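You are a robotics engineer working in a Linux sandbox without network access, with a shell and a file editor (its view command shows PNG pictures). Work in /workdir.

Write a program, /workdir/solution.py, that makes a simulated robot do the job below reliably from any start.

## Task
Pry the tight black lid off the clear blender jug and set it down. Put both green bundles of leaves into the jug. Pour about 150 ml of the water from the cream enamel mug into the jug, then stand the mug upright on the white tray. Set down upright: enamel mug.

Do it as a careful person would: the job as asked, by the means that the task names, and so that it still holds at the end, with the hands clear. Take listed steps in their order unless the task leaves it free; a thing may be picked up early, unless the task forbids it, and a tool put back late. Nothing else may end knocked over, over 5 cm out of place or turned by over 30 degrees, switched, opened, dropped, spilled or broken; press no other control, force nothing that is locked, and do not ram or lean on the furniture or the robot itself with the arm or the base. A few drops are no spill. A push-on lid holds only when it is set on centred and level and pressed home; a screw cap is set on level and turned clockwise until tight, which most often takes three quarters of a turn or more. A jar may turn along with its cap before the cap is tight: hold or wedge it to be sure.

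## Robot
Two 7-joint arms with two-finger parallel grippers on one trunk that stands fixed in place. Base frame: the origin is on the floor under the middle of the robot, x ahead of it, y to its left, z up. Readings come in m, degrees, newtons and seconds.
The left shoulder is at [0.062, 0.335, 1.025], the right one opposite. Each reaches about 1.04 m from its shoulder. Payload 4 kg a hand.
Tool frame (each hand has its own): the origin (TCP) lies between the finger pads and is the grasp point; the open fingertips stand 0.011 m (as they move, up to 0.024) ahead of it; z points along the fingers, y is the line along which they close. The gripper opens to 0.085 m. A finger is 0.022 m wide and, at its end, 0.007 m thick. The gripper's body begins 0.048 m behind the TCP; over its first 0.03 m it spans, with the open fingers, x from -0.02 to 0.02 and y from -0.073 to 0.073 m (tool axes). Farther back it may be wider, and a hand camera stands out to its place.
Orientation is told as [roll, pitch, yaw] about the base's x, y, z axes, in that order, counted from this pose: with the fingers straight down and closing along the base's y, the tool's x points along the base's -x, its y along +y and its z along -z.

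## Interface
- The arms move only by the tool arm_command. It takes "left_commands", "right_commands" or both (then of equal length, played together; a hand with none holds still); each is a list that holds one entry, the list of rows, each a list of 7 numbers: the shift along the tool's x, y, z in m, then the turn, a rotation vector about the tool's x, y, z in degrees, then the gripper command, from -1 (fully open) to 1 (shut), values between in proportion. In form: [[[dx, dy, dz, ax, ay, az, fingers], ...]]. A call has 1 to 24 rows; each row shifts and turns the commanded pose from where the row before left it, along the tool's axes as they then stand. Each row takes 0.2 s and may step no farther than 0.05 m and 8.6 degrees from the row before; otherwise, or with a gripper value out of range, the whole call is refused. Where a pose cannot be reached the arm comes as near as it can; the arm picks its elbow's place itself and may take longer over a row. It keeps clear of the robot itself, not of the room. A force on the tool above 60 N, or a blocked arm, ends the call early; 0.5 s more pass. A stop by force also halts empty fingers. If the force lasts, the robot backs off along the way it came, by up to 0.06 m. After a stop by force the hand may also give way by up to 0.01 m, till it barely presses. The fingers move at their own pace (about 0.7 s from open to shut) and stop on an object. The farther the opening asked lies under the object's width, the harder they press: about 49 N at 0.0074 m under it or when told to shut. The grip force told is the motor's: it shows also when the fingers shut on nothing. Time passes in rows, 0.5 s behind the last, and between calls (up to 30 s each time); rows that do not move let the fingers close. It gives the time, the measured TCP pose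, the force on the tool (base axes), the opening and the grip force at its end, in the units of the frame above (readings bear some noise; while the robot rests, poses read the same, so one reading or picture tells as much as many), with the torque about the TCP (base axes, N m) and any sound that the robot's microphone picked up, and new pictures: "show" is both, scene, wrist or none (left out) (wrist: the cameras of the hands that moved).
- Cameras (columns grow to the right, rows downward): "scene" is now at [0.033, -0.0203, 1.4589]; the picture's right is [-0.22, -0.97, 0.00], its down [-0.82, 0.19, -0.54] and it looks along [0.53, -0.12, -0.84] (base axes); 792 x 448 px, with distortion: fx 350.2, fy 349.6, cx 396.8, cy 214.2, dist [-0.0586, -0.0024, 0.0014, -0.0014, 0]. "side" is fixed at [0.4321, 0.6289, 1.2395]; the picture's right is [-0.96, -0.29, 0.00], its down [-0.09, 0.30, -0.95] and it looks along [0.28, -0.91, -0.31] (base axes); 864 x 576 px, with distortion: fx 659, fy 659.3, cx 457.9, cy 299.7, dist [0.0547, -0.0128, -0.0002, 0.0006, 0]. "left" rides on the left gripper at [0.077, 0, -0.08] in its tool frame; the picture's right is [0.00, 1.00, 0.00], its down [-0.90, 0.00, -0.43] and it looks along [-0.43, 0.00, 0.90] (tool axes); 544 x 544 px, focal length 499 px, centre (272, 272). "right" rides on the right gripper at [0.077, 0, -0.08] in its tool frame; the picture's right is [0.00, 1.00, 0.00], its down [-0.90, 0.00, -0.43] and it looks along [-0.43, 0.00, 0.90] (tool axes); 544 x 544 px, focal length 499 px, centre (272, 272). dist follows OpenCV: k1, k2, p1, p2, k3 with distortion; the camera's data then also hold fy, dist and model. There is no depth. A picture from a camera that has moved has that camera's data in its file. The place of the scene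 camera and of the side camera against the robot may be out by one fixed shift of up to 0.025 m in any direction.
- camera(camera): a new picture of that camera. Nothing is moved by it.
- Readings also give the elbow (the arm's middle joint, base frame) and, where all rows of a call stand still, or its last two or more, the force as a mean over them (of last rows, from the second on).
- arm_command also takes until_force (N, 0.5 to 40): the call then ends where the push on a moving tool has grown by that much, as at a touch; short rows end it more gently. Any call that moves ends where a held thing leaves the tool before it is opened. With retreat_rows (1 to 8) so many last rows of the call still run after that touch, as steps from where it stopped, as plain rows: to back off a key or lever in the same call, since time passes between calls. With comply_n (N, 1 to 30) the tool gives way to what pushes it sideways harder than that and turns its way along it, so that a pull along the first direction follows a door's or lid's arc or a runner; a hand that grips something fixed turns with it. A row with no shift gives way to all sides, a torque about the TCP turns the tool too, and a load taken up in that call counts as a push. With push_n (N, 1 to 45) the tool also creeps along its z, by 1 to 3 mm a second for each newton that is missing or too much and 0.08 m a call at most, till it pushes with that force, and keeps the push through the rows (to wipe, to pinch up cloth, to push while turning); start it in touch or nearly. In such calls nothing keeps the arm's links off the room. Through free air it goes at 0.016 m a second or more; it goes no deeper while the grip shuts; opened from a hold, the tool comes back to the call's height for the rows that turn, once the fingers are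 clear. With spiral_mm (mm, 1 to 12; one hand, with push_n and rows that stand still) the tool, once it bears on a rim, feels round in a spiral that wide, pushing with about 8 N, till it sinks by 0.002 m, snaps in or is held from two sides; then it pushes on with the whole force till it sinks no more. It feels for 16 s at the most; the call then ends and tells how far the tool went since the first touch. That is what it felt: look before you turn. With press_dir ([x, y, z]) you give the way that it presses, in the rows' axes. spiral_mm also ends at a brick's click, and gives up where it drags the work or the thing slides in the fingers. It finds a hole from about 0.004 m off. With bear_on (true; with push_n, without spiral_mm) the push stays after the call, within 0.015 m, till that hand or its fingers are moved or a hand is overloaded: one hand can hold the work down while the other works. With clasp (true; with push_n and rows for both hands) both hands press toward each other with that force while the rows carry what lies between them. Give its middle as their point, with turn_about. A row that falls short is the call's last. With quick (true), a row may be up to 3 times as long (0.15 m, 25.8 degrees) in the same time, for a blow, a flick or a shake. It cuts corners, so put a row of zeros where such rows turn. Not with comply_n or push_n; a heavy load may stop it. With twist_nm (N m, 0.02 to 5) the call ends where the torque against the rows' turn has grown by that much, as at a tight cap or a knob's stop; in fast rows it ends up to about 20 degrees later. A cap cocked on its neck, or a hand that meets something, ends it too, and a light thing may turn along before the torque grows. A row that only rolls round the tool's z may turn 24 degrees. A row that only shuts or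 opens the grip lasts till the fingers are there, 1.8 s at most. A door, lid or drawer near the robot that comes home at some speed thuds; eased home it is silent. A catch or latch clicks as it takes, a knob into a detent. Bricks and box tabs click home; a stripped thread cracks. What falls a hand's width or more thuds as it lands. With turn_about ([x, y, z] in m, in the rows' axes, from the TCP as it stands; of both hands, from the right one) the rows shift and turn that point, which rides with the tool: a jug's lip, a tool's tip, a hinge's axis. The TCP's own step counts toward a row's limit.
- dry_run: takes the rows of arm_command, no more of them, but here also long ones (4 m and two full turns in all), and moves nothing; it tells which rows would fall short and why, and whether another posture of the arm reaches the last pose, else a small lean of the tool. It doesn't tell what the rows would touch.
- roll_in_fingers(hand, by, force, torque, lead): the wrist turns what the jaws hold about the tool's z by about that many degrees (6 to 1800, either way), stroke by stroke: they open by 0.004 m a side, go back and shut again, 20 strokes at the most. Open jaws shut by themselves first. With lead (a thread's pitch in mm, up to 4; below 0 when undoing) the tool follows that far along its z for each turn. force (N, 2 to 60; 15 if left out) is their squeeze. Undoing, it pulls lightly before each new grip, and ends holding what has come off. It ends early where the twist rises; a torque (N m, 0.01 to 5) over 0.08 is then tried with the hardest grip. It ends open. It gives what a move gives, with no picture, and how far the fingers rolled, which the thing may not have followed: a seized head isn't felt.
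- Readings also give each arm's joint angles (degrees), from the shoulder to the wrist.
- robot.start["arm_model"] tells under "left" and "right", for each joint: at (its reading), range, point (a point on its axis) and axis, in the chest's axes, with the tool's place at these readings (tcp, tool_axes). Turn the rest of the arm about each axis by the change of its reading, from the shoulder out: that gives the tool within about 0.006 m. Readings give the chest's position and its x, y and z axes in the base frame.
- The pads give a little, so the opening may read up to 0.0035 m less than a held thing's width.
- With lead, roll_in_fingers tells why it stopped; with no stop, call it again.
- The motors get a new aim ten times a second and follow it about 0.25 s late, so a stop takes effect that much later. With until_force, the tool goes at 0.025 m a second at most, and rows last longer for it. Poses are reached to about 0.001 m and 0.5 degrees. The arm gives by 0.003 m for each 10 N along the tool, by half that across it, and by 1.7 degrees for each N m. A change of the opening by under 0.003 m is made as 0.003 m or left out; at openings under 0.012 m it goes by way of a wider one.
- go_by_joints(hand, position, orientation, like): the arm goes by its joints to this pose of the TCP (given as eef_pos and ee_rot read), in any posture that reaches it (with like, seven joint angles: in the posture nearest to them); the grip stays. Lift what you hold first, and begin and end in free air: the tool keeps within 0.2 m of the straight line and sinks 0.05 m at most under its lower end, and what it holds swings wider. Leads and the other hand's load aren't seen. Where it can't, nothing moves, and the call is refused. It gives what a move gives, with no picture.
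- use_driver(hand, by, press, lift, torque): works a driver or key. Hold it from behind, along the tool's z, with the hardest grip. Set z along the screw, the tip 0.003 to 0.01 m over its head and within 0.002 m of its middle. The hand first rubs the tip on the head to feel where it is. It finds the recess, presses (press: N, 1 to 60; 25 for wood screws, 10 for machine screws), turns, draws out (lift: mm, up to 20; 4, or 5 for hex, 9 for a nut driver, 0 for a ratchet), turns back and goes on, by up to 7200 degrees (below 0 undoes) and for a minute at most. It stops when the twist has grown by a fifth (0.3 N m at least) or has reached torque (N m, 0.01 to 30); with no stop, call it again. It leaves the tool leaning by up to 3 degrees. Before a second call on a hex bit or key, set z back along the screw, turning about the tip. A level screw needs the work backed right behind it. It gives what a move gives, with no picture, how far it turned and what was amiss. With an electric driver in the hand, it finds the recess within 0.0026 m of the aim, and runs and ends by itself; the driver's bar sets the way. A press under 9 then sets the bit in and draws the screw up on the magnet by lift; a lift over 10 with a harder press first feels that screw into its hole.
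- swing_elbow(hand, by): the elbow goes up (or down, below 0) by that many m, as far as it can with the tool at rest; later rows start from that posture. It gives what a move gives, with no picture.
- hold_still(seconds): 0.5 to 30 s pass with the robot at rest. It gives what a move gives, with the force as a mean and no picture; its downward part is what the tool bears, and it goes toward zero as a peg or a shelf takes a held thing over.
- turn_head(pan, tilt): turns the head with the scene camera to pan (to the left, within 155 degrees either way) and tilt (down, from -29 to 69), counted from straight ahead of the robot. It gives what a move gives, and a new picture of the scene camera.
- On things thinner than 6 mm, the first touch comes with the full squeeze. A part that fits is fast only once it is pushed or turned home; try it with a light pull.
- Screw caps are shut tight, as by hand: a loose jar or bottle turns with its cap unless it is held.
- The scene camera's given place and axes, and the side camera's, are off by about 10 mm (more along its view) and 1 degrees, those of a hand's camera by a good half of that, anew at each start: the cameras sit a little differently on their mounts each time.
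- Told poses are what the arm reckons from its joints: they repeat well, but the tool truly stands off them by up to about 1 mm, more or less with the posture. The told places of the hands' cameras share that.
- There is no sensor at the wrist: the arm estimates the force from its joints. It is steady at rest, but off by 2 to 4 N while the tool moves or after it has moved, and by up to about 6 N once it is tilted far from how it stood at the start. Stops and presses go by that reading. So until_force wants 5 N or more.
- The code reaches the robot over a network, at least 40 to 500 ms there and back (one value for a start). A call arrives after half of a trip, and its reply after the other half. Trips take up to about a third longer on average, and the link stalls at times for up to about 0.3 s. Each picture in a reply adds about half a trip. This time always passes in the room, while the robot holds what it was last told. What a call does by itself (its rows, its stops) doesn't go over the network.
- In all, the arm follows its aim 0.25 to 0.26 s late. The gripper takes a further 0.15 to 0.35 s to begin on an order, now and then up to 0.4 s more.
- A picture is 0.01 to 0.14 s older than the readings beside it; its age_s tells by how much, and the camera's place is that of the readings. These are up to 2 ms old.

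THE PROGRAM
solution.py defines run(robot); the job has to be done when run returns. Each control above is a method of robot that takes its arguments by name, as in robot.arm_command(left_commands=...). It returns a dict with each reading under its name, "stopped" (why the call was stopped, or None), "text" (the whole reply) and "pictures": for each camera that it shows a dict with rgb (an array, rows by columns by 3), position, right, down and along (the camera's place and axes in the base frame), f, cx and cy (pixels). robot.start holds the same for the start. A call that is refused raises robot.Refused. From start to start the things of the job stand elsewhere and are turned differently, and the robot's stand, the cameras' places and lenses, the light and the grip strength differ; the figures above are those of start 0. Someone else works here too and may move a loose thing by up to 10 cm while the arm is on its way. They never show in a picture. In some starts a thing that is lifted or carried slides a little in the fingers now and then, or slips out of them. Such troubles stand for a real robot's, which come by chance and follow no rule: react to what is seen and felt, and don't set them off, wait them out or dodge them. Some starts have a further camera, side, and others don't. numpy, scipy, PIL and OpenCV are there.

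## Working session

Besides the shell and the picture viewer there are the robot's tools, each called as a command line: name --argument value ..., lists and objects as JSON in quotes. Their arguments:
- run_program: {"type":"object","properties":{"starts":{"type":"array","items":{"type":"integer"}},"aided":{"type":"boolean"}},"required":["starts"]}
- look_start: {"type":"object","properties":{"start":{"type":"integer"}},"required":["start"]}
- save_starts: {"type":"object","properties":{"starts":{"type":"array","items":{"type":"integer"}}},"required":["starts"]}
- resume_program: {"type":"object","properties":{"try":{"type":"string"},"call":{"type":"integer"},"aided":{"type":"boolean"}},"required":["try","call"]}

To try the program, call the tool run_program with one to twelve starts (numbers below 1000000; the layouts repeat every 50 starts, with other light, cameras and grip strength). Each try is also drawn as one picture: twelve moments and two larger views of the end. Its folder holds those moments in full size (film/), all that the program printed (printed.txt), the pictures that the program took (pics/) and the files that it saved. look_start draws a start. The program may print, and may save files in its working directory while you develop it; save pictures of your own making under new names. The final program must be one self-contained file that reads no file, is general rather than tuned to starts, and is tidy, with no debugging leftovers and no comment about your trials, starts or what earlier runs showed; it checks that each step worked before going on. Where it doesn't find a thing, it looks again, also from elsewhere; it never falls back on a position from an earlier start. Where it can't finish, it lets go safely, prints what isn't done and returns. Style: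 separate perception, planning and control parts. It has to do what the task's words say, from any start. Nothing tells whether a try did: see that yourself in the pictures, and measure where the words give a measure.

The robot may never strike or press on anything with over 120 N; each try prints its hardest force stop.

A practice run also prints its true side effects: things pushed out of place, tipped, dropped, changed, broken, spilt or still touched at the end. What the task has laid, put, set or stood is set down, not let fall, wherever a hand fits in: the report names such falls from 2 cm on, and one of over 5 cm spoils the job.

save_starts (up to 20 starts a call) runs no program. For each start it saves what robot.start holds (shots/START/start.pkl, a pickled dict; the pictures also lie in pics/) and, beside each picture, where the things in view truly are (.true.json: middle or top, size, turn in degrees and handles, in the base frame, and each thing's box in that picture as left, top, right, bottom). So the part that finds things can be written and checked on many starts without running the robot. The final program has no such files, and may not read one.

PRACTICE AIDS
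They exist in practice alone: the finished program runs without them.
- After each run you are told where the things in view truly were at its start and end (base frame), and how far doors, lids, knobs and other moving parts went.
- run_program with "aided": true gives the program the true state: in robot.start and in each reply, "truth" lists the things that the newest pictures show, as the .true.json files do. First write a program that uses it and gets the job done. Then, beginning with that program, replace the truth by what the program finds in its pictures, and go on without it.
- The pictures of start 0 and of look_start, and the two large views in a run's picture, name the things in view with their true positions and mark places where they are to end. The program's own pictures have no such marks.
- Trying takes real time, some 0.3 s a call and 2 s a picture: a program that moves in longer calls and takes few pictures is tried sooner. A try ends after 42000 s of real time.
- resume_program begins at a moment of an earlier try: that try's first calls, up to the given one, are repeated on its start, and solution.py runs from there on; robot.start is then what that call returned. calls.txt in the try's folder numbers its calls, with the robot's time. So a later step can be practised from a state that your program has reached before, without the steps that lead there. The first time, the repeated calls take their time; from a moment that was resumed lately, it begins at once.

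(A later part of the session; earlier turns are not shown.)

```bash
cd /workdir; cat src/h_job.py
```

```text
# ======================================================================================
# The job
# ======================================================================================

class Job(Workspace):
    """The steps of the job. Each starts from what is seen and held, so it can be tried again."""

    def __init__(self, robot):
        super().__init__(robot)
        self.moved_from = None         # where the jug stood, once the robot has moved it
        self.loaded = 0                # bundles in the jug
        self.water_at_start = None

    @property
    def home(self):
        return self.world.jug if self.moved_from is None else self.moved_from

    def survey(self):
        for hand in (self.right, self.left):
            self.calibrate(hand)
        self.locate_room()
        self.locate_mug()
        self.locate_tray()
        self.locate_bundles()

    @staticmethod
    def confirm(name, found, expected, tolerance=0.012):
        """How far a thing is seen off its expected place, if that is little enough to go on."""
        if found is None or distance_2d(found, expected) > tolerance:
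            raise Failed(f"the {name} is not where it was")
        return at_height(found - expected, 0)

    def confirm_jug(self, hand):
        near = self.world.jug[:3, 3]
        return self.confirm("jug", self.sight_jug(hand.view(), near, 0.03), near)

    def confirm_watched_jug(self):
        if self.watcher:
            foot = self.watch[2]
            self.confirm("jug", self.sight_jug(self.watcher.view(), foot, 0.03, partly_hidden=True), foot, 0.007)

    # ---- moving the jug ----

    def carry_plans(self, world, targets, others=()):
        grips, opening = ((knob_grips(world.seated_lid), KNOB_OPENING) if world.lid_on
                          else (rim_grips(world.jug), RIM_OPENING))
        solids = world.solids("jug") + BODY + list(others)
        for target in targets:
            yield from search(self.right.arm, self.right.joints, carry_options(world, grips, opening, target),
                              hand_balls(opening), solids)

    def carry_jug(self, targets):
        """Carry the jug low over the counter: by the knob while the lid is on, else by the rim."""
        hand, world = self.right, self.world
        opening, width = (KNOB_OPENING, 2 * KNOB_R) if world.lid_on else (RIM_OPENING, JUG.wall)
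        self.park(self.left)
        hand.set_opening(KNOB_OPENING)
        plan = self.travel(hand, self.carry_plans(world, targets, self.other_arm(hand)), "the jug")
        hover, grip, raised, *onward, _, _ = plan.keys
        offset = self.confirm_jug(hand)
        world.jug, hand.way_out = shifted(world.jug, offset), hover
        hand.set_opening(opening)
        hand.move(shifted(hover, offset))
        hand.feel_way(shifted(grip, offset))
        hand.shut_on("jug", world.jug, width)
        self.moved_from = self.home
        self.link.sounds.clear()
        try:
            for key in (shifted(raised, offset), *onward):
                hand.move(key, step=0.008, turn_step=4)
                if world.lid_on and self.link.heard("pop"):
                    break
        finally:
            world.jug = world.settled(hand.pose @ hand.held)
            popped = world.lid_on and self.link.heard("pop")
            if not popped and hand.grips_something:
                hand.lower_to_touch((hand.aim @ hand.held)[2, 3] - world.jug[2, 3])
            hand.way_out = backed_off(hand.pose, 0.07)
        if popped:
            return self.lift_lid()
        hand.let_go(opening)
        self.locate_jug()

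    def workable(self, place):
        """Whether all that is left to do can be done with the jug here, and it can go home."""
        world = replace(self.world, jug=place)
        opened = replace(world, lid_on=False)
        stays = place is self.world.jug and not world.lid_on
        return bool((not world.lid_on or first(self.pry_plans(world)))
                    and (stays or self.is_home(place) or first(self.carry_plans(opened, near_home(self.home))))
                    and (self.loaded == 2 or self.bundle_hand(opened))
                    and first(self.mug_plans(opened)))

    def bring_jug(self):
        """Move the jug to where the left hand can work on it, unless it stands there."""
        if self.workable(self.world.jug):
            return
        for place in itertools.islice(work_places(self.world, self.left.arm.shoulder), 40):
            if first(self.carry_plans(self.world, [place])) and self.workable(place):
                return self.carry_jug([place])
        raise NoWay("there is no place to work on the jug")

    def is_home(self, pose):
        distance, angle = separation(pose, self.home)
        return distance < 0.025 and angle < 22

    def return_jug(self):
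        if self.moved_from is None:
            return
        self.stand_aside(self.left)
        self.locate_jug()
        if not self.is_home(self.world.jug):
            self.carry_jug(near_home(self.home))
        if not self.is_home(self.world.jug):
            raise Failed("the jug is not back in its place")

    # ---- the lid ----

    def pry_plans(self, world):
        """Plans for the left hand on the jug's handle; their detail is some for the right on the knob."""
        left, right = self.left, self.right
        holds = search(left.arm, left.joints, approach(handle_grips(world.jug), 0.07),
                       hand_balls(HANDLE_OPENING), world.solids("jug handle") + BODY)
        for hold in itertools.islice(holds, 12):
            solids = world.solids("jug lid", "jug inside") + BODY + left.arm.solids(hold.last, HANDLE_OPENING)
            pulls = search(right.arm, right.joints, lid_pries(world.seated_lid), hand_balls(KNOB_OPENING), solids)
            pulls = list(itertools.islice(pulls, 6))
            if pulls:
                yield replace(hold, detail=pulls)

    def pry_lid(self):
        """Hold the jug down by its handle and lever the lid off by its knob."""
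        left, right, world = self.left, self.right, self.world
        if world.lid_on:
            self.stand_aside(left)
            self.locate_jug()
            self.bring_jug()
        if not world.lid_on:
            return
        self.stand_aside(right)
        left.set_opening(HANDLE_OPENING)
        right.set_opening(KNOB_OPENING)
        hold = self.travel(left, self.pry_plans(world), "the jug's handle")
        pull = self.travel(right, iter(hold.detail), "the lid")
        left.way_out, right.way_out = hold.keys[0], pull.keys[0]
        left.feel_way(shifted(hold.keys[1], self.confirm_jug(right)))
        left.shut_on("handle", world.jug, 2 * JUG.bar_r)
        offset = self.confirm_jug(right)
        world.jug = shifted(world.jug, offset)
        right.move(shifted(pull.keys[0], offset))
        right.feel_way(shifted(pull.keys[1], offset))
        right.shut_on("jug", world.jug, 2 * KNOB_R)
        if not right.pull_toward(shifted(pull.keys[2], offset), 48):
            raise Failed("the lid did not come off")
        self.lift_lid()

    def lift_lid(self):
        """Raise the lid that has come loose, and let go of the jug."""
        left, right, world = self.left, self.right, self.world
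        world.lid_on, right.way_out = False, None
        right.load, right.held = "lid", shifted(right.held, JUG.height * right.held[:3, 2])
        rise = world.seated_lid[2, 3] + 0.03 - (right.aim @ right.held)[2, 3]
        right.move(shifted(right.aim, max(rise, 0.005) * UP), step=0.006)
        if left.load:
            left.let_go(HANDLE_OPENING)
            left.draw_back()

    def take_loose_lid(self):
        hand, world = self.right, self.world
        hand.set_opening(KNOB_OPENING)
        hover, grip, raised = self.reach(hand, lid_lifts(world.lid), "the lid", ("lid",)).keys
        place, clarity = find_lid(hand.view(), world.lid[:3, 3], (0.03, 0.03))
        offset = self.confirm("lid", place if clarity > CLEAR_LID else None, world.lid[:3, 3])
        hand.way_out = hover
        hand.move(shifted(hover, offset))
        hand.feel_way(shifted(grip, offset))
        hand.shut_on("lid", shifted(world.lid, offset), 2 * KNOB_R)
        hand.way_out, world.lid = None, None
        hand.move(shifted(raised, offset), step=0.006)

    def set_lid_down(self):
        hand, world = self.right, self.world
        if hand.load != "lid":
            self.stand_aside(self.left)
            with suppress(Missing):
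                self.locate_lid()
                if not lies_well(world, self.home):
                    self.take_loose_lid()
        if hand.load == "lid":
            options = placing_options(hand.aim, hand.held, lid_places(world, self.home)[:150],
                                      (0, -30, 30, -60, 60))
            plan = self.reach(hand, options, "a place for the lid", from_here=True)
            hand.move(*plan.keys[1:3], step=0.015, turn_step=4)
            hand.set_down(plan.keys[3])
            world.lid, hand.way_out = make_pose(plan.detail), plan.keys[-1]
            hand.let_go(KNOB_OPENING)
            hand.draw_back()
            self.confirm("lid", find_lid(hand.view(), plan.detail, (0.03, 0.03))[0], plan.detail)
        self.watch_jug(hand)

    # ---- the bundles ----

    def bundle_plans(self, world, hand, others=()):
        """Plans for taking a bundle in a way that lets it be put into the jug."""
        options = [option for bundle in world.bundles for option in fitting_grips(world, bundle)]
        insertable = {}
        for plan in search(hand.arm, hand.joints, options, hand_balls(BUNDLE_OPENING),
                           world.solids("bundles") + BODY + list(others)):
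            held = plan.detail[1]
            slant = tuple(held[:3, 0].round(1))
            if slant not in insertable:
                insertable[slant] = first(self.insertion_plans(world, hand, held, others))
            if insertable[slant]:
                yield plan

    @staticmethod
    def insertion_plans(world, hand, held, others):
        return search(hand.arm, hand.joints, insertion_options(world, held), hand_balls(BUNDLE_OPENING),
                      world.solids("jug inside") + BODY + list(others))

    def bundle_hand(self, world):
        """The hand that can put a bundle into the jug, if either can."""
        return first(hand for hand in (self.left, self.right) if first(self.bundle_plans(world, hand)))

    def take_bundle(self, hand):
        world = self.world
        hand.set_opening(BUNDLE_OPENING)
        plan = self.make_way(hand, partial(self.bundle_plans, world, hand), "a bundle")
        (bundle, held), (hover, grip) = plan.detail, plan.keys
        if not bundle_lies_at(hand.view(), bundle):
            raise Failed("the bundle is not where it was")
        hand.way_out = hover
        hand.feel_way(grip)
        hand.close_gently(0.0413, 0.03)
        hand.take("bundle", hand.pose @ held)
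        hand.way_out, world.bundles = None, [pose for pose in world.bundles if pose is not bundle]
        hand.move(shifted(grip, 0.03 * UP), step=0.006)
        hand.tighten()
        hand.move(shifted(hover, 0.04 * UP), step=0.012)

    def insert_bundle(self, hand):
        planner = partial(self.insertion_plans, self.world, hand, hand.held)
        above, deep = self.make_way(hand, planner, "the jug's mouth").keys
        hand.tighten()
        self.confirm_watched_jug()
        hand.way_out = above
        hand.move(deep, step=0.005, until_force=6)
        if above[2, 3] - hand.aim[2, 3] < 0.06:
            raise Failed("the bundle did not go in")
        hand.let_go(BUNDLE_OPENING)
        self.link.wait(0.5)
        hand.draw_back()

    def bundle_lies_about(self):
        with suppress(Missing):
            self.locate_bundles()
            return True
        return False

    def load_bundle(self):
        world = self.world
        if not self.watcher:
            self.watch_jug(self.right)
        self.locate_bundles()
        self.bring_jug()
        hand = self.bundle_hand(world) or self.left
        self.watch_jug(self.other(hand))
        before = len(world.low_leaves)
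        self.take_bundle(hand)
        self.insert_bundle(hand)
        self.watch = None
        self.watch_jug(self.right)
        if len(world.low_leaves) < before + 400 and (not self.loaded or self.bundle_lies_about()):
            raise Failed("the bundle is not in the jug")
        self.loaded += 1

    # ---- the water ----

    def mug_plans(self, world, others=()):
        """Plans for taking the mug in a way that lets it be poured from and stood on the tray."""
        arm, fingers = self.left.arm, hand_balls(FULL_OPENING)
        solids = world.solids("mug", "bundles") + BODY + list(others)
        for plan in itertools.islice(search(arm, self.left.joints, mug_grips(world.mug), fingers,
                                            solids + handle_solids(MUG, world.mug)), 12):
            held, start = np.linalg.inv(plan.keys[1]) @ world.mug, shifted(plan.keys[1], 0.02 * UP)
            balls = np.vstack([fingers, carried(MUG_BALLS, held)])
            pour = first(search(arm, plan.last, pour_options(world, start, held, 80), balls, solids, True))
            placing = pour and first(search(arm, pour.last, self.mug_placings(world, pour.keys[-1], held),
                                            balls, solids, True))
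            if placing:
                yield replace(plan, cost=plan.cost + pour.cost + placing.cost / 2)

    def mug_placings(self, world, start, held):
        return placing_options(start, held, mug_places(world, self.home)[::2], (0, 30, -30, 60, -60, 90))

    def take_mug(self):
        def planner(others):
            return sorted(itertools.islice(self.mug_plans(world, others), 6), key=lambda plan: plan.cost)

        hand, world = self.left, self.world
        hand.set_opening(FULL_OPENING)
        hover, grip = self.make_way(hand, planner, "the mug").keys
        hand.way_out = hover
        hand.settle(hover)
        foot, clarity = find_rim(hand.view(), MUG, world.mug[:3, 3], (0.03, 0.03))
        offset = self.confirm("mug", foot if clarity > 0.3 else None, world.mug[:3, 3])
        hand.move(shifted(hover, offset))
        hand.feel_way(shifted(grip, offset))
        hand.shut_on("mug", shifted(world.mug, offset), 0.078, press=0.007)
        hand.way_out, world.mug = None, None
        hand.move(shifted(hand.aim, 0.02 * UP), step=0.005)

    def measure_water(self):
        """How much is in the held mug, once it has come to rest; also notes how the mug now sits."""
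        hand = self.left
        for _ in range(3):
            self.link.wait(2.0)
            view = hand.view()
            mug, lip_clarity = fit_held_mug(view, hand.pose @ hand.held)
            amount, mug, clarity = find_water(view, mug)
            if lip_clarity > 0.25 and clarity > 0.3:
                hand.held = np.linalg.inv(hand.pose) @ mug
                return amount
        raise Failed("the water's level does not show")

    def confirm_jug_under_mug(self, came_from):
        """Check that the jug is still there; if the mug hides it, take the mug back a little for that."""
        try:
            self.confirm_watched_jug()
        except Failed:
            over = self.left.aim
            self.left.move(densify(np.array([over, came_from]), 0.02, 4)[:11][-1], step=0.015, turn_step=3)
            self.confirm_watched_jug()
            self.left.move(over, step=0.015, turn_step=3)
            self.link.wait(1.0)

    def tip_mug(self, pour, amount, tilt):
        """Tip the mug, wait and right it. Tipped too slowly, the water would creep down its wall."""
        hand, brim = self.left, max(tilt_keeping(amount) - 8, 4)
        if MUG.height - np.linalg.inv(hand.held)[2, 3] < 0.01:
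            raise Failed("the mug has slid too far in the fingers")
        try:
            hand.move(*map(pour.tool_pose, [*np.arange(0, brim, 4), *np.arange(brim, tilt, 2.0), tilt]))
            self.link.wait(2.5)
        finally:
            tilt = np.degrees(np.arccos(np.clip((hand.pose @ hand.held)[2, 2], -1, 1)))
            hand.move(*map(pour.tool_pose, np.linspace(tilt, 0, 16)))

    def pour_down_to(self, to_keep):
        """Pour in rounds, reading the level in the mug after each; returns what is left in it."""
        hand, lag = self.left, POUR_LAG
        options = pour_options(self.world, hand.aim, hand.held, tilt_keeping(to_keep) + lag + 2)
        plan = self.reach(hand, options, "pour", from_here=True)
        hand.move(*plan.keys[1:3], step=0.015, turn_step=3)
        amount = self.measure_water()
        for reserve in (0.5 * WATER_TOLERANCE, 0, 0):
            tilt = tilt_keeping(to_keep + reserve) + lag
            self.confirm_jug_under_mug(plan.keys[1])
            self.tip_mug(replace(plan.detail, held=hand.held), amount, tilt)
            amount = self.measure_water()
            if amount < to_keep + WATER_TOLERANCE:
                return amount
            lag = min(tilt - tilt_keeping(amount), 10)
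        raise Failed("too little water ran out")

    def pour_water(self):
        self.watch_jug(self.right)
        self.locate_mug()
        self.bring_jug()
        self.watch_jug(self.right)
        self.take_mug()
        amount = self.measure_water()
        self.water_at_start = self.water_at_start or amount
        to_keep = max(self.water_at_start - WATER_ML, 0)
        if amount > to_keep + WATER_TOLERANCE:
            amount = self.pour_down_to(to_keep)
        print(f"Poured about {self.water_at_start - amount:.0f} ml.")

    def tray_has_moved(self):
        """Look at the tray with the free hand, and take over its place if that is a new one."""
        middle = self.world.tray[:3, 3]
        with suppress(NoWay):
            tray = self.sight_tray(self.look(self.right, middle, (0.55, 0.62, 0.48), (45, 55, 38), 45), middle)
            if tray is not None and distance_2d(tray[:3, 3], middle) > 0.015:
                self.world.tray = tray
                return True
        return False

    def mug_is_on_tray(self):
        self.locate_mug()
        return self.world.inside_tray(self.world.mug[:3, 3]) > MUG.foot_r

    def stand_mug(self):
        hand, world = self.left, self.world
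        if hand.load != "mug":
            self.locate_tray()
            if self.mug_is_on_tray():
                return
            self.take_mug()
        for _ in range(2):
            plan = self.reach(hand, self.mug_placings(world, hand.aim, hand.held), "the tray", from_here=True)
            hand.move(*plan.keys[1:3], step=0.015, turn_step=3)
            if not self.tray_has_moved():
                break
        hand.set_down(plan.keys[3])
        world.mug, hand.way_out = world.settled(hand.pose @ hand.held), backed_off(hand.pose, 0.07)
        hand.let_go(FULL_OPENING)
        if not self.mug_is_on_tray():
            raise Failed("the mug is not on the tray")

    # ---- when something goes wrong ----

    def put_back(self, hand):
        """Set what the hand holds down where it was taken from, or on the spot if it hangs low."""
        hand.draw_back()
        over, thing = shifted(hand.origin, 0.05 * UP), (hand.aim @ hand.held)[:3, 3]
        if hand.load == "bundle":
            self.reach(hand, [Option([over])], "where it took the bundle")
        elif thing[2] < CARRY_Z - 0.02:
            return hand.lower_to_touch(thing[2] - self.world.on_surface(thing)[2])
        else:
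            level = max(over[2, 3], hand.aim[2, 3])
            hand.move(*(make_pose(at_height(pose[:3, 3], level), pose[:3, :3]) for pose in (hand.aim, over)),
                      over, step=0.015, turn_step=3)
        hand.lower_to_touch(0.05)

    def empty_hand(self, hand):
        """Leave the hand empty and clear of things, and note where its load has got to."""
        world = self.world
        if hand.load in ("bundle", "mug", "lid") and hand.grips_something:
            with suppress(Slipped):
                self.put_back(hand)
        if hand.load in ("bundle", "mug", "lid"):
            pose = world.settled(hand.pose @ hand.held)
            if hand.load == "bundle":
                world.bundles = [shifted(pose, BUNDLE_R * UP), *world.bundles]
            else:
                setattr(world, hand.load, pose)
            if hand.way_out is None and hand.pose[2, 3] < 1.02:
                hand.way_out = backed_off(hand.pose, 0.07)
        if hand.load or hand.grips_something:
            hand.let_go(hand.gap + (0.012 if hand.load == "bundle" else 0.022))
        hand.draw_back()

    def recover(self):
        self.watch = None
        self.link.wait(0.5)
        for hand in (self.right, self.left):
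            for _ in range(2):
                with suppress(Failed):
                    self.empty_hand(hand)
                    break

    def attempt(self, step, tries=4):
        for setbacks in range(tries):
            self.setbacks = setbacks
            try:
                step()
                return True
            except Exception as trouble:
                print(f"{step.__name__}: {trouble}")
                self.recover()
        return False

    def clear_hands(self):
        for hand in (self.left, self.right):
            self.park(hand)


def run(robot):
    job = Job(robot)
    steps = [("find the things", job.survey),
             ("pry the lid off", job.pry_lid),
             ("set the lid down", job.set_lid_down),
             ("put the first bundle in", job.load_bundle),
             ("put the second bundle in", job.load_bundle),
             ("pour the water", job.pour_water),
             ("stand the mug on the tray", job.stand_mug)]
    undone = [name for name, _ in itertools.dropwhile(lambda step: job.attempt(step[1]), steps)]
    undone += [name for name, step in (("put the jug back in its place", job.return_jug),
                                       ("take the hands clear", job.clear_hands)) if not job.attempt(step)]
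    print("Not done: " + "; ".join(undone) if undone else "All done.")
```

```bash
cd /workdir; cat src/e_task.py
```

```text
# ======================================================================================
# Planning: the world's model, grips and paths
# ======================================================================================

BODY = [Box.between([-0.25, -0.5, 0], [0.25, 0.5, 0.77]),
        Rod(np.array([-0.03, 0, 0.7]), np.array([-0.03, 0, 1.5]), 0.09)]
KNOB_OPENING, HANDLE_OPENING, BUNDLE_OPENING, RIM_OPENING = 0.062, 0.042, 0.055, 0.02
BUNDLE_GRIP = 0.024            # from the bundle's middle to the grip
CARRY_Z = COUNTER_Z + 0.09     # the lid and the mug are carried across at least this high
PLACING_GAP = 0.012            # a way for setting a thing down ends this far over its place
LIP_PAST_AXIS = 0.011          # so that what runs back along the mug's wall drips into the jug too
STEEPEST_POUR = 85.0
POUR_LAG = 2.0                 # water stands a little over the lip before it runs


def handle_solids(vessel, pose):
    return [Rod(*transform(pose, np.array(bar)), vessel.bar_r) for bar in vessel.bars]


def wall_solid(vessel, pose):
    half = vessel.wall / 2
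    profile = np.array([(vessel.foot_r, 0), (vessel.rim_r, vessel.height)]) + (-half, pose[2, 3] - half)
    return Lathe(pose[:2, 3], Rod(*profile, half))


def core_solid(vessel, pose):
    return Rod(*transform(pose, np.outer([0.04, vessel.height - 0.045], UP)), vessel.foot_r)


def lid_solids(pose):
    z = pose[2, 3]
    return [Lathe(pose[:2, 3], Rod(np.array([0, z + 0.005]), np.array([LID_R - 0.005, z + 0.003]), 0.005)),
            Rod(*transform(pose, np.outer([0.012, 0.022], UP)), KNOB_R)]


def bundle_solid(pose):
    ends = np.outer([-1, 1], [BUNDLE_LENGTH / 2 - 0.022, 0, 0])
    return Rod(*transform(pose, ends), BUNDLE_R - 0.003)


def ring_of_balls(radius, z, size, count):
    centres = circle(radius - size, z, np.arange(count) * 360 / count)
    return np.column_stack([centres, np.full(count, size)])


def vessel_balls(vessel):
    levels = np.linspace(0.008, vessel.height - 0.008, round(vessel.height / 0.035) + 1)
    radii = np.interp(levels, [0, vessel.height], [vessel.foot_r, vessel.rim_r]) + 0.001
    rings = [ring_of_balls(radius, z, min(z, vessel.height - z, 0.025), 14 if z in levels[[0, -1]] else 7)
             for radius, z in zip(radii, levels)]
    handle = [(*point, vessel.bar_r + 0.001) for bar in vessel.bars for point in np.linspace(*bar, 4)[1:]]
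    return np.vstack([*rings, handle])


JUG_BALLS, MUG_BALLS = vessel_balls(JUG), vessel_balls(MUG)
LID_BALLS = np.vstack([ring_of_balls(LID_R + 0.002, 0.008, 0.008, 20), ring_of_balls(0.035, 0.012, 0.012, 5)])
BUNDLE_BALLS = np.array([(x, 0, 0, BUNDLE_R) for x in np.linspace(-0.056, 0.056, 6)])


@dataclass
class World:
    """What is known of the room, and the poses of the things that no hand holds."""
    front: float = 0.5
    oven_side: float = -0.44
    surveyed: bool = False
    tray: np.ndarray = None
    box: np.ndarray = None
    jug: np.ndarray = None
    mug: np.ndarray = None
    lid: np.ndarray = None     # once it lies apart from the jug
    lid_on: bool = True
    bundles: list = field(default_factory=list)
    leaves: np.ndarray = field(default_factory=lambda: np.zeros((0, 3)))     # in the jug's frame

    @property
    def seated_lid(self):
        return shifted(self.jug, JUG.height * UP)

    @property
    def low_leaves(self):
        return self.leaves[self.leaves[:, 2] < LONE_BUNDLE_TOP]

    def solids(self, *without):
        return [solid for name, solids in self.parts().items() if not name.startswith(without)
                for solid in solids]

    def parts(self):
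        front, side, wall = self.front, self.oven_side, self.front + COUNTER_DEPTH
        parts = {
            "counter": [Box.between([front, -2, 0], [2, 2, COUNTER_Z]),
                        Box.between([front - 0.045, -2, 0], [2, 2, COUNTER_Z - 0.04])],
            "wall": [Box.between([wall - 0.022, -2, 0], [2, 2, 3]),
                     Box.between([wall - 0.06, side, 0], [2, side + 0.3, 0.95])],
            "oven": [Box.between([front + OVEN_FRONT, -2, 0], [2, side, 1.26]),
                     Box.between([front + 0.03, -2, 1.1], [2, side - 0.02, 1.17])]}
        if not self.surveyed:
            parts["unknown"] = [Box.between([front, -2, 0], [2, 2, 0.99])]
        if self.tray is not None:
            corners = transform(self.tray, np.array([(1, 1, 0), (1, -1, 0), (-1, -1, 0), (-1, 1, 0)])
                                * [*TRAY_HALF - 0.004, 0] + 0.008 * UP)
            parts["tray"] = [Box(self.tray, np.array([*TRAY_HALF, 0]))] + [
                Rod(corners[index - 1], corners[index], 0.004) for index in range(4)]
        if self.box is not None:
            parts["box"] = [Box(self.box, np.array([*BOX_HALF, BOX_TOP_Z - COUNTER_Z]))]
        for name, vessel, pose in (("jug", JUG, self.jug), ("mug", MUG, self.mug)):
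            if pose is not None:
                parts[f"{name} wall"] = [wall_solid(vessel, pose)]
                parts[f"{name} inside"] = [core_solid(vessel, pose)]
                parts[f"{name} handle"] = handle_solids(vessel, pose)
        if self.jug is not None and self.lid_on:
            parts["jug lid"] = lid_solids(self.seated_lid)
        if self.jug is not None and len(self.low_leaves):
            leaves = self.low_leaves if self.bundles else self.leaves
            parts["jug leaves"] = [Cloud(transform(self.jug, leaves), 0.003)]
        if self.lid is not None:
            parts["lid"] = lid_solids(self.lid)
        parts["bundles"] = [bundle_solid(pose) for pose in self.bundles]
        return parts

    def inside_tray(self, points):
        """How far points lie within the tray's outline; below zero outside it."""
        return -Box(self.tray, np.array([*TRAY_HALF, 1])).distance(np.atleast_2d(points))

    def on_surface(self, point):
        return at_height(point, TRAY_FLOOR_Z if self.inside_tray(at_height(point, 1)) > 0 else COUNTER_Z)

    def settled(self, pose):
        """A pose as it would be if the thing stood on the surface under it."""
        return standing_pose(self.on_surface(pose[:3, 3]), azimuth_of(pose[:3, 0]))

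    def level_spots(self, radius):
        """Points where a foot of this radius stands wholly on the counter or on the tray."""
        spots = grid(self.front + np.arange(radius + 0.02, COUNTER_DEPTH - radius - 0.04, 0.015),
                     np.arange(self.oven_side + radius + 0.02, 0.4, 0.015), [COUNTER_Z])
        inside = self.inside_tray(spots)
        spots[inside > 0, 2] = TRAY_FLOOR_Z
        cords = ((spots[:, 0] + radius > self.front + COUNTER_DEPTH - 0.11)
                 & (spots[:, 1] - radius < self.oven_side + 0.25))
        return spots[((inside > radius + 0.025) | (inside < -radius - 0.012)) & ~cords]

    def room_for(self, balls, poses, *without):
        """Clearance of a thing at each of the poses from all but what it stands on."""
        return clearance_along(poses[:, None], balls, self.solids("counter", "tray", *without))


def grip_at(point, axes, width, depth):
    """The tool's pose that has the point between its pads, depth behind the fingertips."""
    return make_pose(point - (fingertip_reach(width) - depth) * axes[:, 2], axes)


def approach(grips, distance):
    """Options that come along the fingers to each of the grips."""
    return [replace(grip, keys=[backed_off(grip.keys[0], distance), *grip.keys]) for grip in grips]


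def look_options(target, distances, dips, azimuth=None):
    """Poses that put the target in the middle of the hand's picture; the first values are best."""
    options = []
    for distance, dip, toward in itertools.product(distances, dips, range(-90, 91, 15)):
        axes = tool_axes(toward, dip - CAMERA_DIP + 4)
        eye = target - distance * heading(toward, dip)
        cost = abs(dip - dips[0]) / 30 + 5 * abs(distance - distances[0])
        options.append(Option([make_pose(eye - axes @ CAMERA_PLACE, axes)],
                              cost + (0 if azimuth is None else abs(toward - azimuth) / 60)))
    return options


def knob_grips(lid):
    grips = []
    for azimuth, dip in itertools.product(range(-120, 121, 15), (62, 75, 88, 50, 40)):
        depth = (0.015 - 0.011 * np.cos(np.radians(dip))) / np.sin(np.radians(dip))
        pose = grip_at(lid[:3, 3] + (LID_PLATE + 0.018) * UP, tool_axes(azimuth, dip), 2 * KNOB_R, depth)
        grips.append(Option([pose], max(62 - dip, 0) / 40))
    return grips


def lid_lifts(lid):
    """Take the lid by its knob and raise it."""
    return [replace(grip, keys=[*grip.keys, shifted(grip.keys[1], 0.05 * UP)])
            for grip in approach(knob_grips(lid), 0.07)]


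def lid_pries(lid):
    """Take the lid by its knob and lever it up about its edge on either side of the fingers."""
    options = []
    for option, side in itertools.product(approach(knob_grips(lid), 0.07), (1, -1)):
        hover, grip = option.keys
        across = side * grip[:3, 1]
        tipping, pivot = turn(np.cross(across, UP), 12), lid[:3, 3] - LID_R * across
        levered = make_pose(pivot + tipping @ (grip[:3, 3] - pivot) + 0.014 * UP, tipping @ grip[:3, :3])
        options.append(Option([hover, grip, levered, shifted(levered, 0.02 * UP)], option.cost))
    return options


def handle_grips(jug):
    grips, inward = [], azimuth_of(jug[:3, 0]) + 180
    for swing, dip, z in itertools.product(range(-90, 91, 15), (20, 35, 10), (0.09, 0.11)):
        bar = transform(jug, np.array([(JUG.handle_r, 0, z)]))[0]
        pose = grip_at(bar, tool_axes(inward + swing, dip), 2 * JUG.bar_r, 0.015)
        grips.append(Option([pose], (swing / 90) ** 2 + abs(dip - 20) / 50 + 5 * (z - 0.09)))
    return grips


def rim_grips(jug):
    """Pinches on the jug's wall from above, leaning as the wall does."""
    grips, lean = [], np.degrees(np.arctan2(JUG.rim_r - JUG.foot_r, JUG.height))
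    for azimuth, side, dip in itertools.product(range(-135, 136, 15), (-90, 90), (85, 70, 58, 46)):
        outward = heading(azimuth + side)
        axes = turn(np.cross(UP, outward), lean) @ tool_axes(azimuth, dip)
        point = jug[:3, 3] + (JUG.rim_r - 0.002) * outward + (JUG.height - 0.008) * UP
        grips.append(Option([grip_at(point, axes, JUG.wall, 0.012)], (85 - dip) / 80))
    return grips


def mug_grips(mug):
    """Grips across the mug's body, as deep as the palm allows, reached from the side.

    The wall has eight flats; held askew of them, the mug turns in the fingers."""
    grips = []
    for offset, dip in itertools.product(np.arange(0, 360, 7.5), (15, 30, 45, 60, 75)):
        azimuth, askew = wrap(azimuth_of(mug[:3, 0]) + offset), abs(offset % 45 - 22.5)
        if not -120 <= azimuth <= 90:
            continue
        palm = 0.0475 if dip < 30 else 0.0455
        under_rim = (palm - MUG.rim_r * np.cos(np.radians(dip))) / np.sin(np.radians(dip))
        pose = grip_at(mug[:3, 3] + (MUG.height - under_rim) * UP, tool_axes(azimuth, dip), 0.079, 0.010)
        for slope in {dip, 15}:
            hover = shifted(pose, -0.085 * heading(azimuth, slope))
            grips.append(Option([hover, pose], ((dip - 15) / 35) ** 2 + (slope - 15) / 100 + min(askew / 19, 0.8)))
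    return grips


def bundle_grips(bundle):
    """Grips across a bundle, a little off its middle, with the camera on either side.

    Each option's detail is the bundle's pose in the tool's frame, with x to its longer end."""
    grips, fingertips = [], hand_balls(2 * BUNDLE_R)
    fingertips = fingertips[fingertips[:, 2] > 0]
    for end, flip, roll, dip in itertools.product((0, 180), (0, 180), (0, -10, 10, -20, 20, -30, 30),
                                                  (60, 45, 75, 90, 33)):
        azimuth = azimuth_of(bundle[:3, 0]) + end
        rolled = turn(heading(azimuth), roll)
        pose = grip_at(bundle[:3, 3] - BUNDLE_GRIP * heading(azimuth),
                       rolled @ tool_axes(azimuth, dip) @ turn(UP, flip), 2 * BUNDLE_R, 0.017)
        lowest = (transform(pose, fingertips[:, :3])[:, 2] - fingertips[:, 3]).min()
        too_low = max(bundle[2, 3] - BUNDLE_R + 0.003 - lowest, 0)
        pose = shifted(pose, too_low / rolled[2, 2] * rolled[:, 2])
        held = np.linalg.inv(pose) @ make_pose(bundle[:3, 3], rolled @ turn(UP, azimuth))
        hover = shifted(backed_off(pose, 0.045), 0.05 * rolled[:, 2])
        grips.append(Option([hover, pose], (roll / 20) ** 2 + abs(dip - 52) / 60, held))
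    return grips


def fitting_grips(world, bundle):
    """Those grips whose fingers miss the other bundle; the detail is (bundle, held pose)."""
    grips = bundle_grips(bundle)
    room = clearance_along(densify(np.array([grip.keys for grip in grips]), 0.012, 8),
                           hand_balls(BUNDLE_OPENING),
                           [bundle_solid(pose) for pose in world.bundles if pose is not bundle])
    return [Option(grip.keys, grip.cost + 0.7 * shortfall(gap, 0.006), (bundle, grip.detail))
            for grip, gap in zip(grips, room) if gap > -0.006]


def free_side(world):
    """The direction from the jug's axis to where the leaves in it leave the most room."""
    azimuths, depths = np.arange(0, 360, 10), np.linspace(0, 0.06, 4)
    spots = circle(0.025, JUG.height - depths[:, None], azimuths)
    room = cKDTree(world.low_leaves).query(spots)[0].sum(axis=0)
    return world.jug[:3, :3] @ heading(azimuths[np.argmax(room)])


def insertion_options(world, held):
    """Ways to lower a held bundle into the jug, longer end first.

    It is leant on the wall: the first on the far one, the second across from the first."""
    options, side = [], free_side(world) if len(world.low_leaves) else None
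    for azimuth, top_z in itertools.product(range(-120, 121, 15), np.arange(0.01, 0.11, 0.008)):
        outward, entry, lean = (heading(azimuth), 0.012, 7) if side is None else (side, 0.02, 3)
        hanging = np.column_stack([-UP, heading(azimuth - 90), -heading(azimuth)])
        mouth = make_pose(world.jug[:3, 3] + JUG.height * UP, turn(np.cross(UP, outward), lean) @ hanging)
        above = shifted(mouth, entry * outward + (BUNDLE_LENGTH / 2 + 0.02) * UP)
        deep = shifted(mouth, 0.022 * outward + (top_z - BUNDLE_LENGTH / 2) * UP)
        options.append(Option([pose @ np.linalg.inv(held) for pose in (above, deep)], 25 * top_z))
    return options


def jug_paths(world, target):
    """Low ways for the jug to a target, as (cost, key poses), that keep clear of the rest.

    A thing that the jug all but touches at either end may be passed as closely as that."""
    source, solids = world.jug, world.solids("jug", "counter", "tray")
    change = wrap(azimuth_of(target[:3, 0]) - azimuth_of(source[:3, 0]))
    grace = [max(0.002 - clearance_along(np.array([source, target]), JUG_BALLS, [solid]), 0)
             for solid in solids]
    paths = []
    for lift, share, aside in itertools.product((0.008, 0.024, 0.06), (0.5, 0, 1), (0, 0.05)):
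        z = max(source[2, 3], target[2, 3]) + lift
        middle = at_height(source[:3, 3] + target[:3, 3], 2 * z) / 2 + [0, aside, 0]
        keys = [make_pose(at_height(source[:3, 3], z), source[:3, :3]),
                make_pose(middle, turn(UP, share * change) @ source[:3, :3]),
                make_pose(at_height(target[:3, 3], z), target[:3, :3])]
        way = densify(np.array(keys), 0.015, 8)
        room = min(clearance_along(way, JUG_BALLS, world.parts()["tray"]) - 0.003,
                   *(clearance_along(way, JUG_BALLS, [solid]) + extra for solid, extra in zip(solids, grace)))
        if room > 0:
            paths.append((10 * lift + 6 * aside + shortfall(room, 0.01) + 0.1 * (share != 0.5),
                          [source, *keys, target]))
    return sorted(paths, key=lambda path: path[0])[:2]


def carry_options(world, grips, opening, target):
    """Take the jug by one of the grips, carry it to the target, and draw back.

    If need be, the fingers may brush leaves that stand out of it."""
    grips = approach(grips, 0.07)
    ways, fingers = densify(np.array([grip.keys for grip in grips]), 0.008, 8), hand_balls(opening)
    room = clearance_along(ways, fingers, world.solids("jug wall", "jug inside", "jug lid", "jug leaves"))
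    brushing = shortfall(clearance_along(ways, fingers, world.parts().get("jug leaves", [])), 0.008)
    options = []
    for (cost, path), index in itertools.product(jug_paths(world, target),
                                                 np.flatnonzero((room > 0) & (brushing < 2.2))):
        hover, grip = grips[index].keys
        keys = [pose @ np.linalg.inv(world.jug) @ grip for pose in path]
        options.append(Option([hover, *keys, backed_off(keys[-1], 0.07)],
                              cost + grips[index].cost + 2 * (shortfall(room[index], 0.01) + brushing[index]),
                              target))
    return options


def near_home(home):
    """Poses that count as the jug's own place, the nearest first."""
    return [make_pose(home[:3, 3] + offset, turn(UP, change) @ home[:3, :3])
            for offset in ([0, 0.004, 0], [-0.008, 0.015, 0]) for change in (0, -15, 15)]


def work_places(world, shoulder):
    """Poses for the jug within easy reach of this shoulder, the likeliest first."""
    here, yaw = world.jug[:3, 3], azimuth_of(world.jug[:3, 0])
    places = []
    for spot, change in itertools.product([here, *world.level_spots(JUG.foot_r)[::2]], range(-120, 121, 20)):
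        reach, travel = distance_2d(spot, shoulder), distance_2d(spot, here)
        facing = wrap(yaw + change - azimuth_of(shoulder - spot))
        if reach < 0.9 and abs(facing) < 110 and travel < 0.45:
            places.append((8 * max(reach - 0.78, 0) + (facing / 75) ** 2 + (change / 110) ** 2 + 2 * travel
                           + 0.8 * (spot[2] > here[2]) + 0.7 * bool(travel or change),
                           standing_pose(spot, yaw + change)))
    poses = np.array([pose for _, pose in places]).reshape(-1, 4, 4)
    room = world.room_for(JUG_BALLS, poses, "jug")
    cost = np.array([cost for cost, _ in places]) + shortfall(room, 0.05)
    chosen = []
    for index in np.argsort(cost):
        apart = (distance + angle / 700 for distance, angle in (separation(poses[index], pose) for pose in chosen))
        if (room[index] > 0.01 or np.allclose(poses[index], world.jug)) and all(gap > 0.04 for gap in apart):
            chosen.append(poses[index])
            yield poses[index]


def placing_options(start, held, places, turns):
    """Carry a thing upright to just over one of the places, given as (cost, point).

    The last key is where the hand draws back to."""
    thing, options = start @ held, []
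    raised = make_pose(at_height(thing[:3, 3], max(thing[2, 3], CARRY_Z)), thing[:3, :3])
    for (cost, point), change in itertools.product(places, turns):
        over = standing_pose(at_height(point, raised[2, 3]), azimuth_of(thing[:3, 0]) + change)
        low = make_pose(point + PLACING_GAP * UP, over[:3, :3])
        keys = [pose @ np.linalg.inv(held) for pose in (raised, over, low)]
        options.append(Option([start, *keys, backed_off(keys[-1], 0.07)], cost + abs(change) / 150, point))
    return options


def off_the_way(world, home, spots):
    """How far spots are from the ground that the jug covers, now and on its way home."""
    return Rod(world.jug[:3, 3], home[:3, 3] + 1e-6, JUG.rim_r).distance(spots)


def lid_places(world, home):
    """Free spots for the lid, out of the jug's way, and off the tray if possible."""
    spots = world.level_spots(LID_R - 0.01)
    room = world.room_for(LID_BALLS, np.array([make_pose(spot) for spot in spots]), "lid")
    way = off_the_way(world, home, spots) - LID_R
    cost = (shortfall(room, 0.04) + 2 * shortfall(way, 0.05) + 2 * (spots[:, 2] > COUNTER_Z)
            + 2 * np.linalg.norm(spots - world.jug[:3, 3], axis=1)
            + 3 * np.clip(spots[:, 1] - world.jug[1, 3], 0, 1))
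    return [(cost[index], spots[index]) for index in np.argsort(cost) if min(room[index], way[index]) > 0.008]


def lies_well(world, home):
    """Whether the lid lies on one of the free spots."""
    return any(np.linalg.norm(spot - world.lid[:3, 3]) < 0.012 for _, spot in lid_places(world, home))


def mug_places(world, home):
    """Spots on the tray: well inside it, well over the counter and out of the jug's way first."""
    spots = world.level_spots(MUG.rim_r)
    spots = spots[spots[:, 2] > COUNTER_Z]
    cost = (2 * shortfall(world.inside_tray(spots), 0.1) + 2 * shortfall(spots[:, 0] - world.front, 0.14)
            + 3 * shortfall(off_the_way(world, home, spots), 0.16) + 0.5 * np.abs(spots[:, 1] - 0.3))
    return list(zip(cost, spots))


def water_kept(tilt):
    """Millilitres that the mug can hold at this tilt."""
    from_lip = (np.arange(200) + 0.5) * MUG_BORE / 100
    depth = np.clip(MUG.height - MUG_FLOOR - from_lip * np.tan(np.radians(tilt)), 0, None)
    return 1e6 * np.sum(depth * 2 * np.sqrt(from_lip * (2 * MUG_BORE - from_lip))) * MUG_BORE / 100


def tilt_keeping(millilitres):
    millilitres = np.clip(millilitres, water_kept(STEEPEST_POUR), water_kept(0))
    return brentq(lambda tilt: water_kept(tilt) - millilitres, 0, STEEPEST_POUR)


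@dataclass
class Pour:
    """Tipping the mug toward an azimuth, with its lip kept close over a point of the jug's mouth."""
    point: np.ndarray
    azimuth: float
    mug_yaw: float
    held: np.ndarray

    def tool_pose(self, tilt):
        toward = heading(self.azimuth)
        tipping = turn(np.cross(UP, toward), tilt)
        drop = min(MUG.height * np.cos(np.radians(tilt)), 0.04 / np.tan(np.radians(max(tilt, 1))))
        foot = self.point + drop * UP - tipping @ (MUG.rim_r * toward + MUG.height * UP)
        return make_pose(foot, tipping @ turn(UP, self.mug_yaw)) @ np.linalg.inv(self.held)


def pour_spot(world, azimuth):
    """(cost, point) for the lip in the jug's mouth, when pouring toward this azimuth.

    Leaves that stand out of the jug lead water astray, most of all those under the mug."""
    leaves = transform(world.jug, world.leaves[world.leaves[:, 2] > JUG.height + 0.004])
    mouth, toward, spots = world.jug[:3, 3] + JUG.height * UP, heading(azimuth), []
    for aside in (0, 0.012, -0.012):
        point = mouth + LIP_PAST_AXIS * toward + aside * heading(azimuth + 90)
        stream = Rod(*(at_height(point + reach * toward, 0) for reach in (-0.04, 0.008)), 0)
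        room = stream.distance(leaves * [1, 1, 0]).min(initial=1)
        spots.append((2.5 * shortfall(room, 0.015) + 20 * abs(aside), point))
    return min(spots, key=lambda spot: spot[0])


def pour_options(world, start, held, tilt):
    """Carry the mug from the tool's pose start to over the jug, tip it by tilt and right it.

    The water best runs over the lip well away from the fingers."""
    mug, options = start @ held, []
    handle = azimuth_of(mug[:3, 0]) - azimuth_of(np.cross(UP, start[:3, 1]))
    for azimuth, lip in itertools.product(range(-105, 31, 15), (0, 25, -25, 45, -45, 65, -65, 90, -90)):
        if abs(wrap(lip - handle)) < 50:
            continue
        cost, spot = pour_spot(world, azimuth + lip)
        spot = spot + 0.01 * (lip / 90) ** 2 * heading(azimuth)
        for height in (0.004, 0.012, 0.02, 0.03, 0.04, 0.052, 0.07):
            pour = Pour(spot + height * UP, azimuth + lip, azimuth + handle, held)
            keys = [pour.tool_pose(angle) for angle in (0, 25, 50, max(tilt, 51))]
            raised = make_pose(at_height(start[:3, 3], max(start[2, 3], keys[0][2, 3])), start[:3, :3])
            options.append(Option([start, raised, *keys, keys[1], keys[0]],
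                                  cost + 30 * height + (lip / 90) ** 2, pour))
    return options
```

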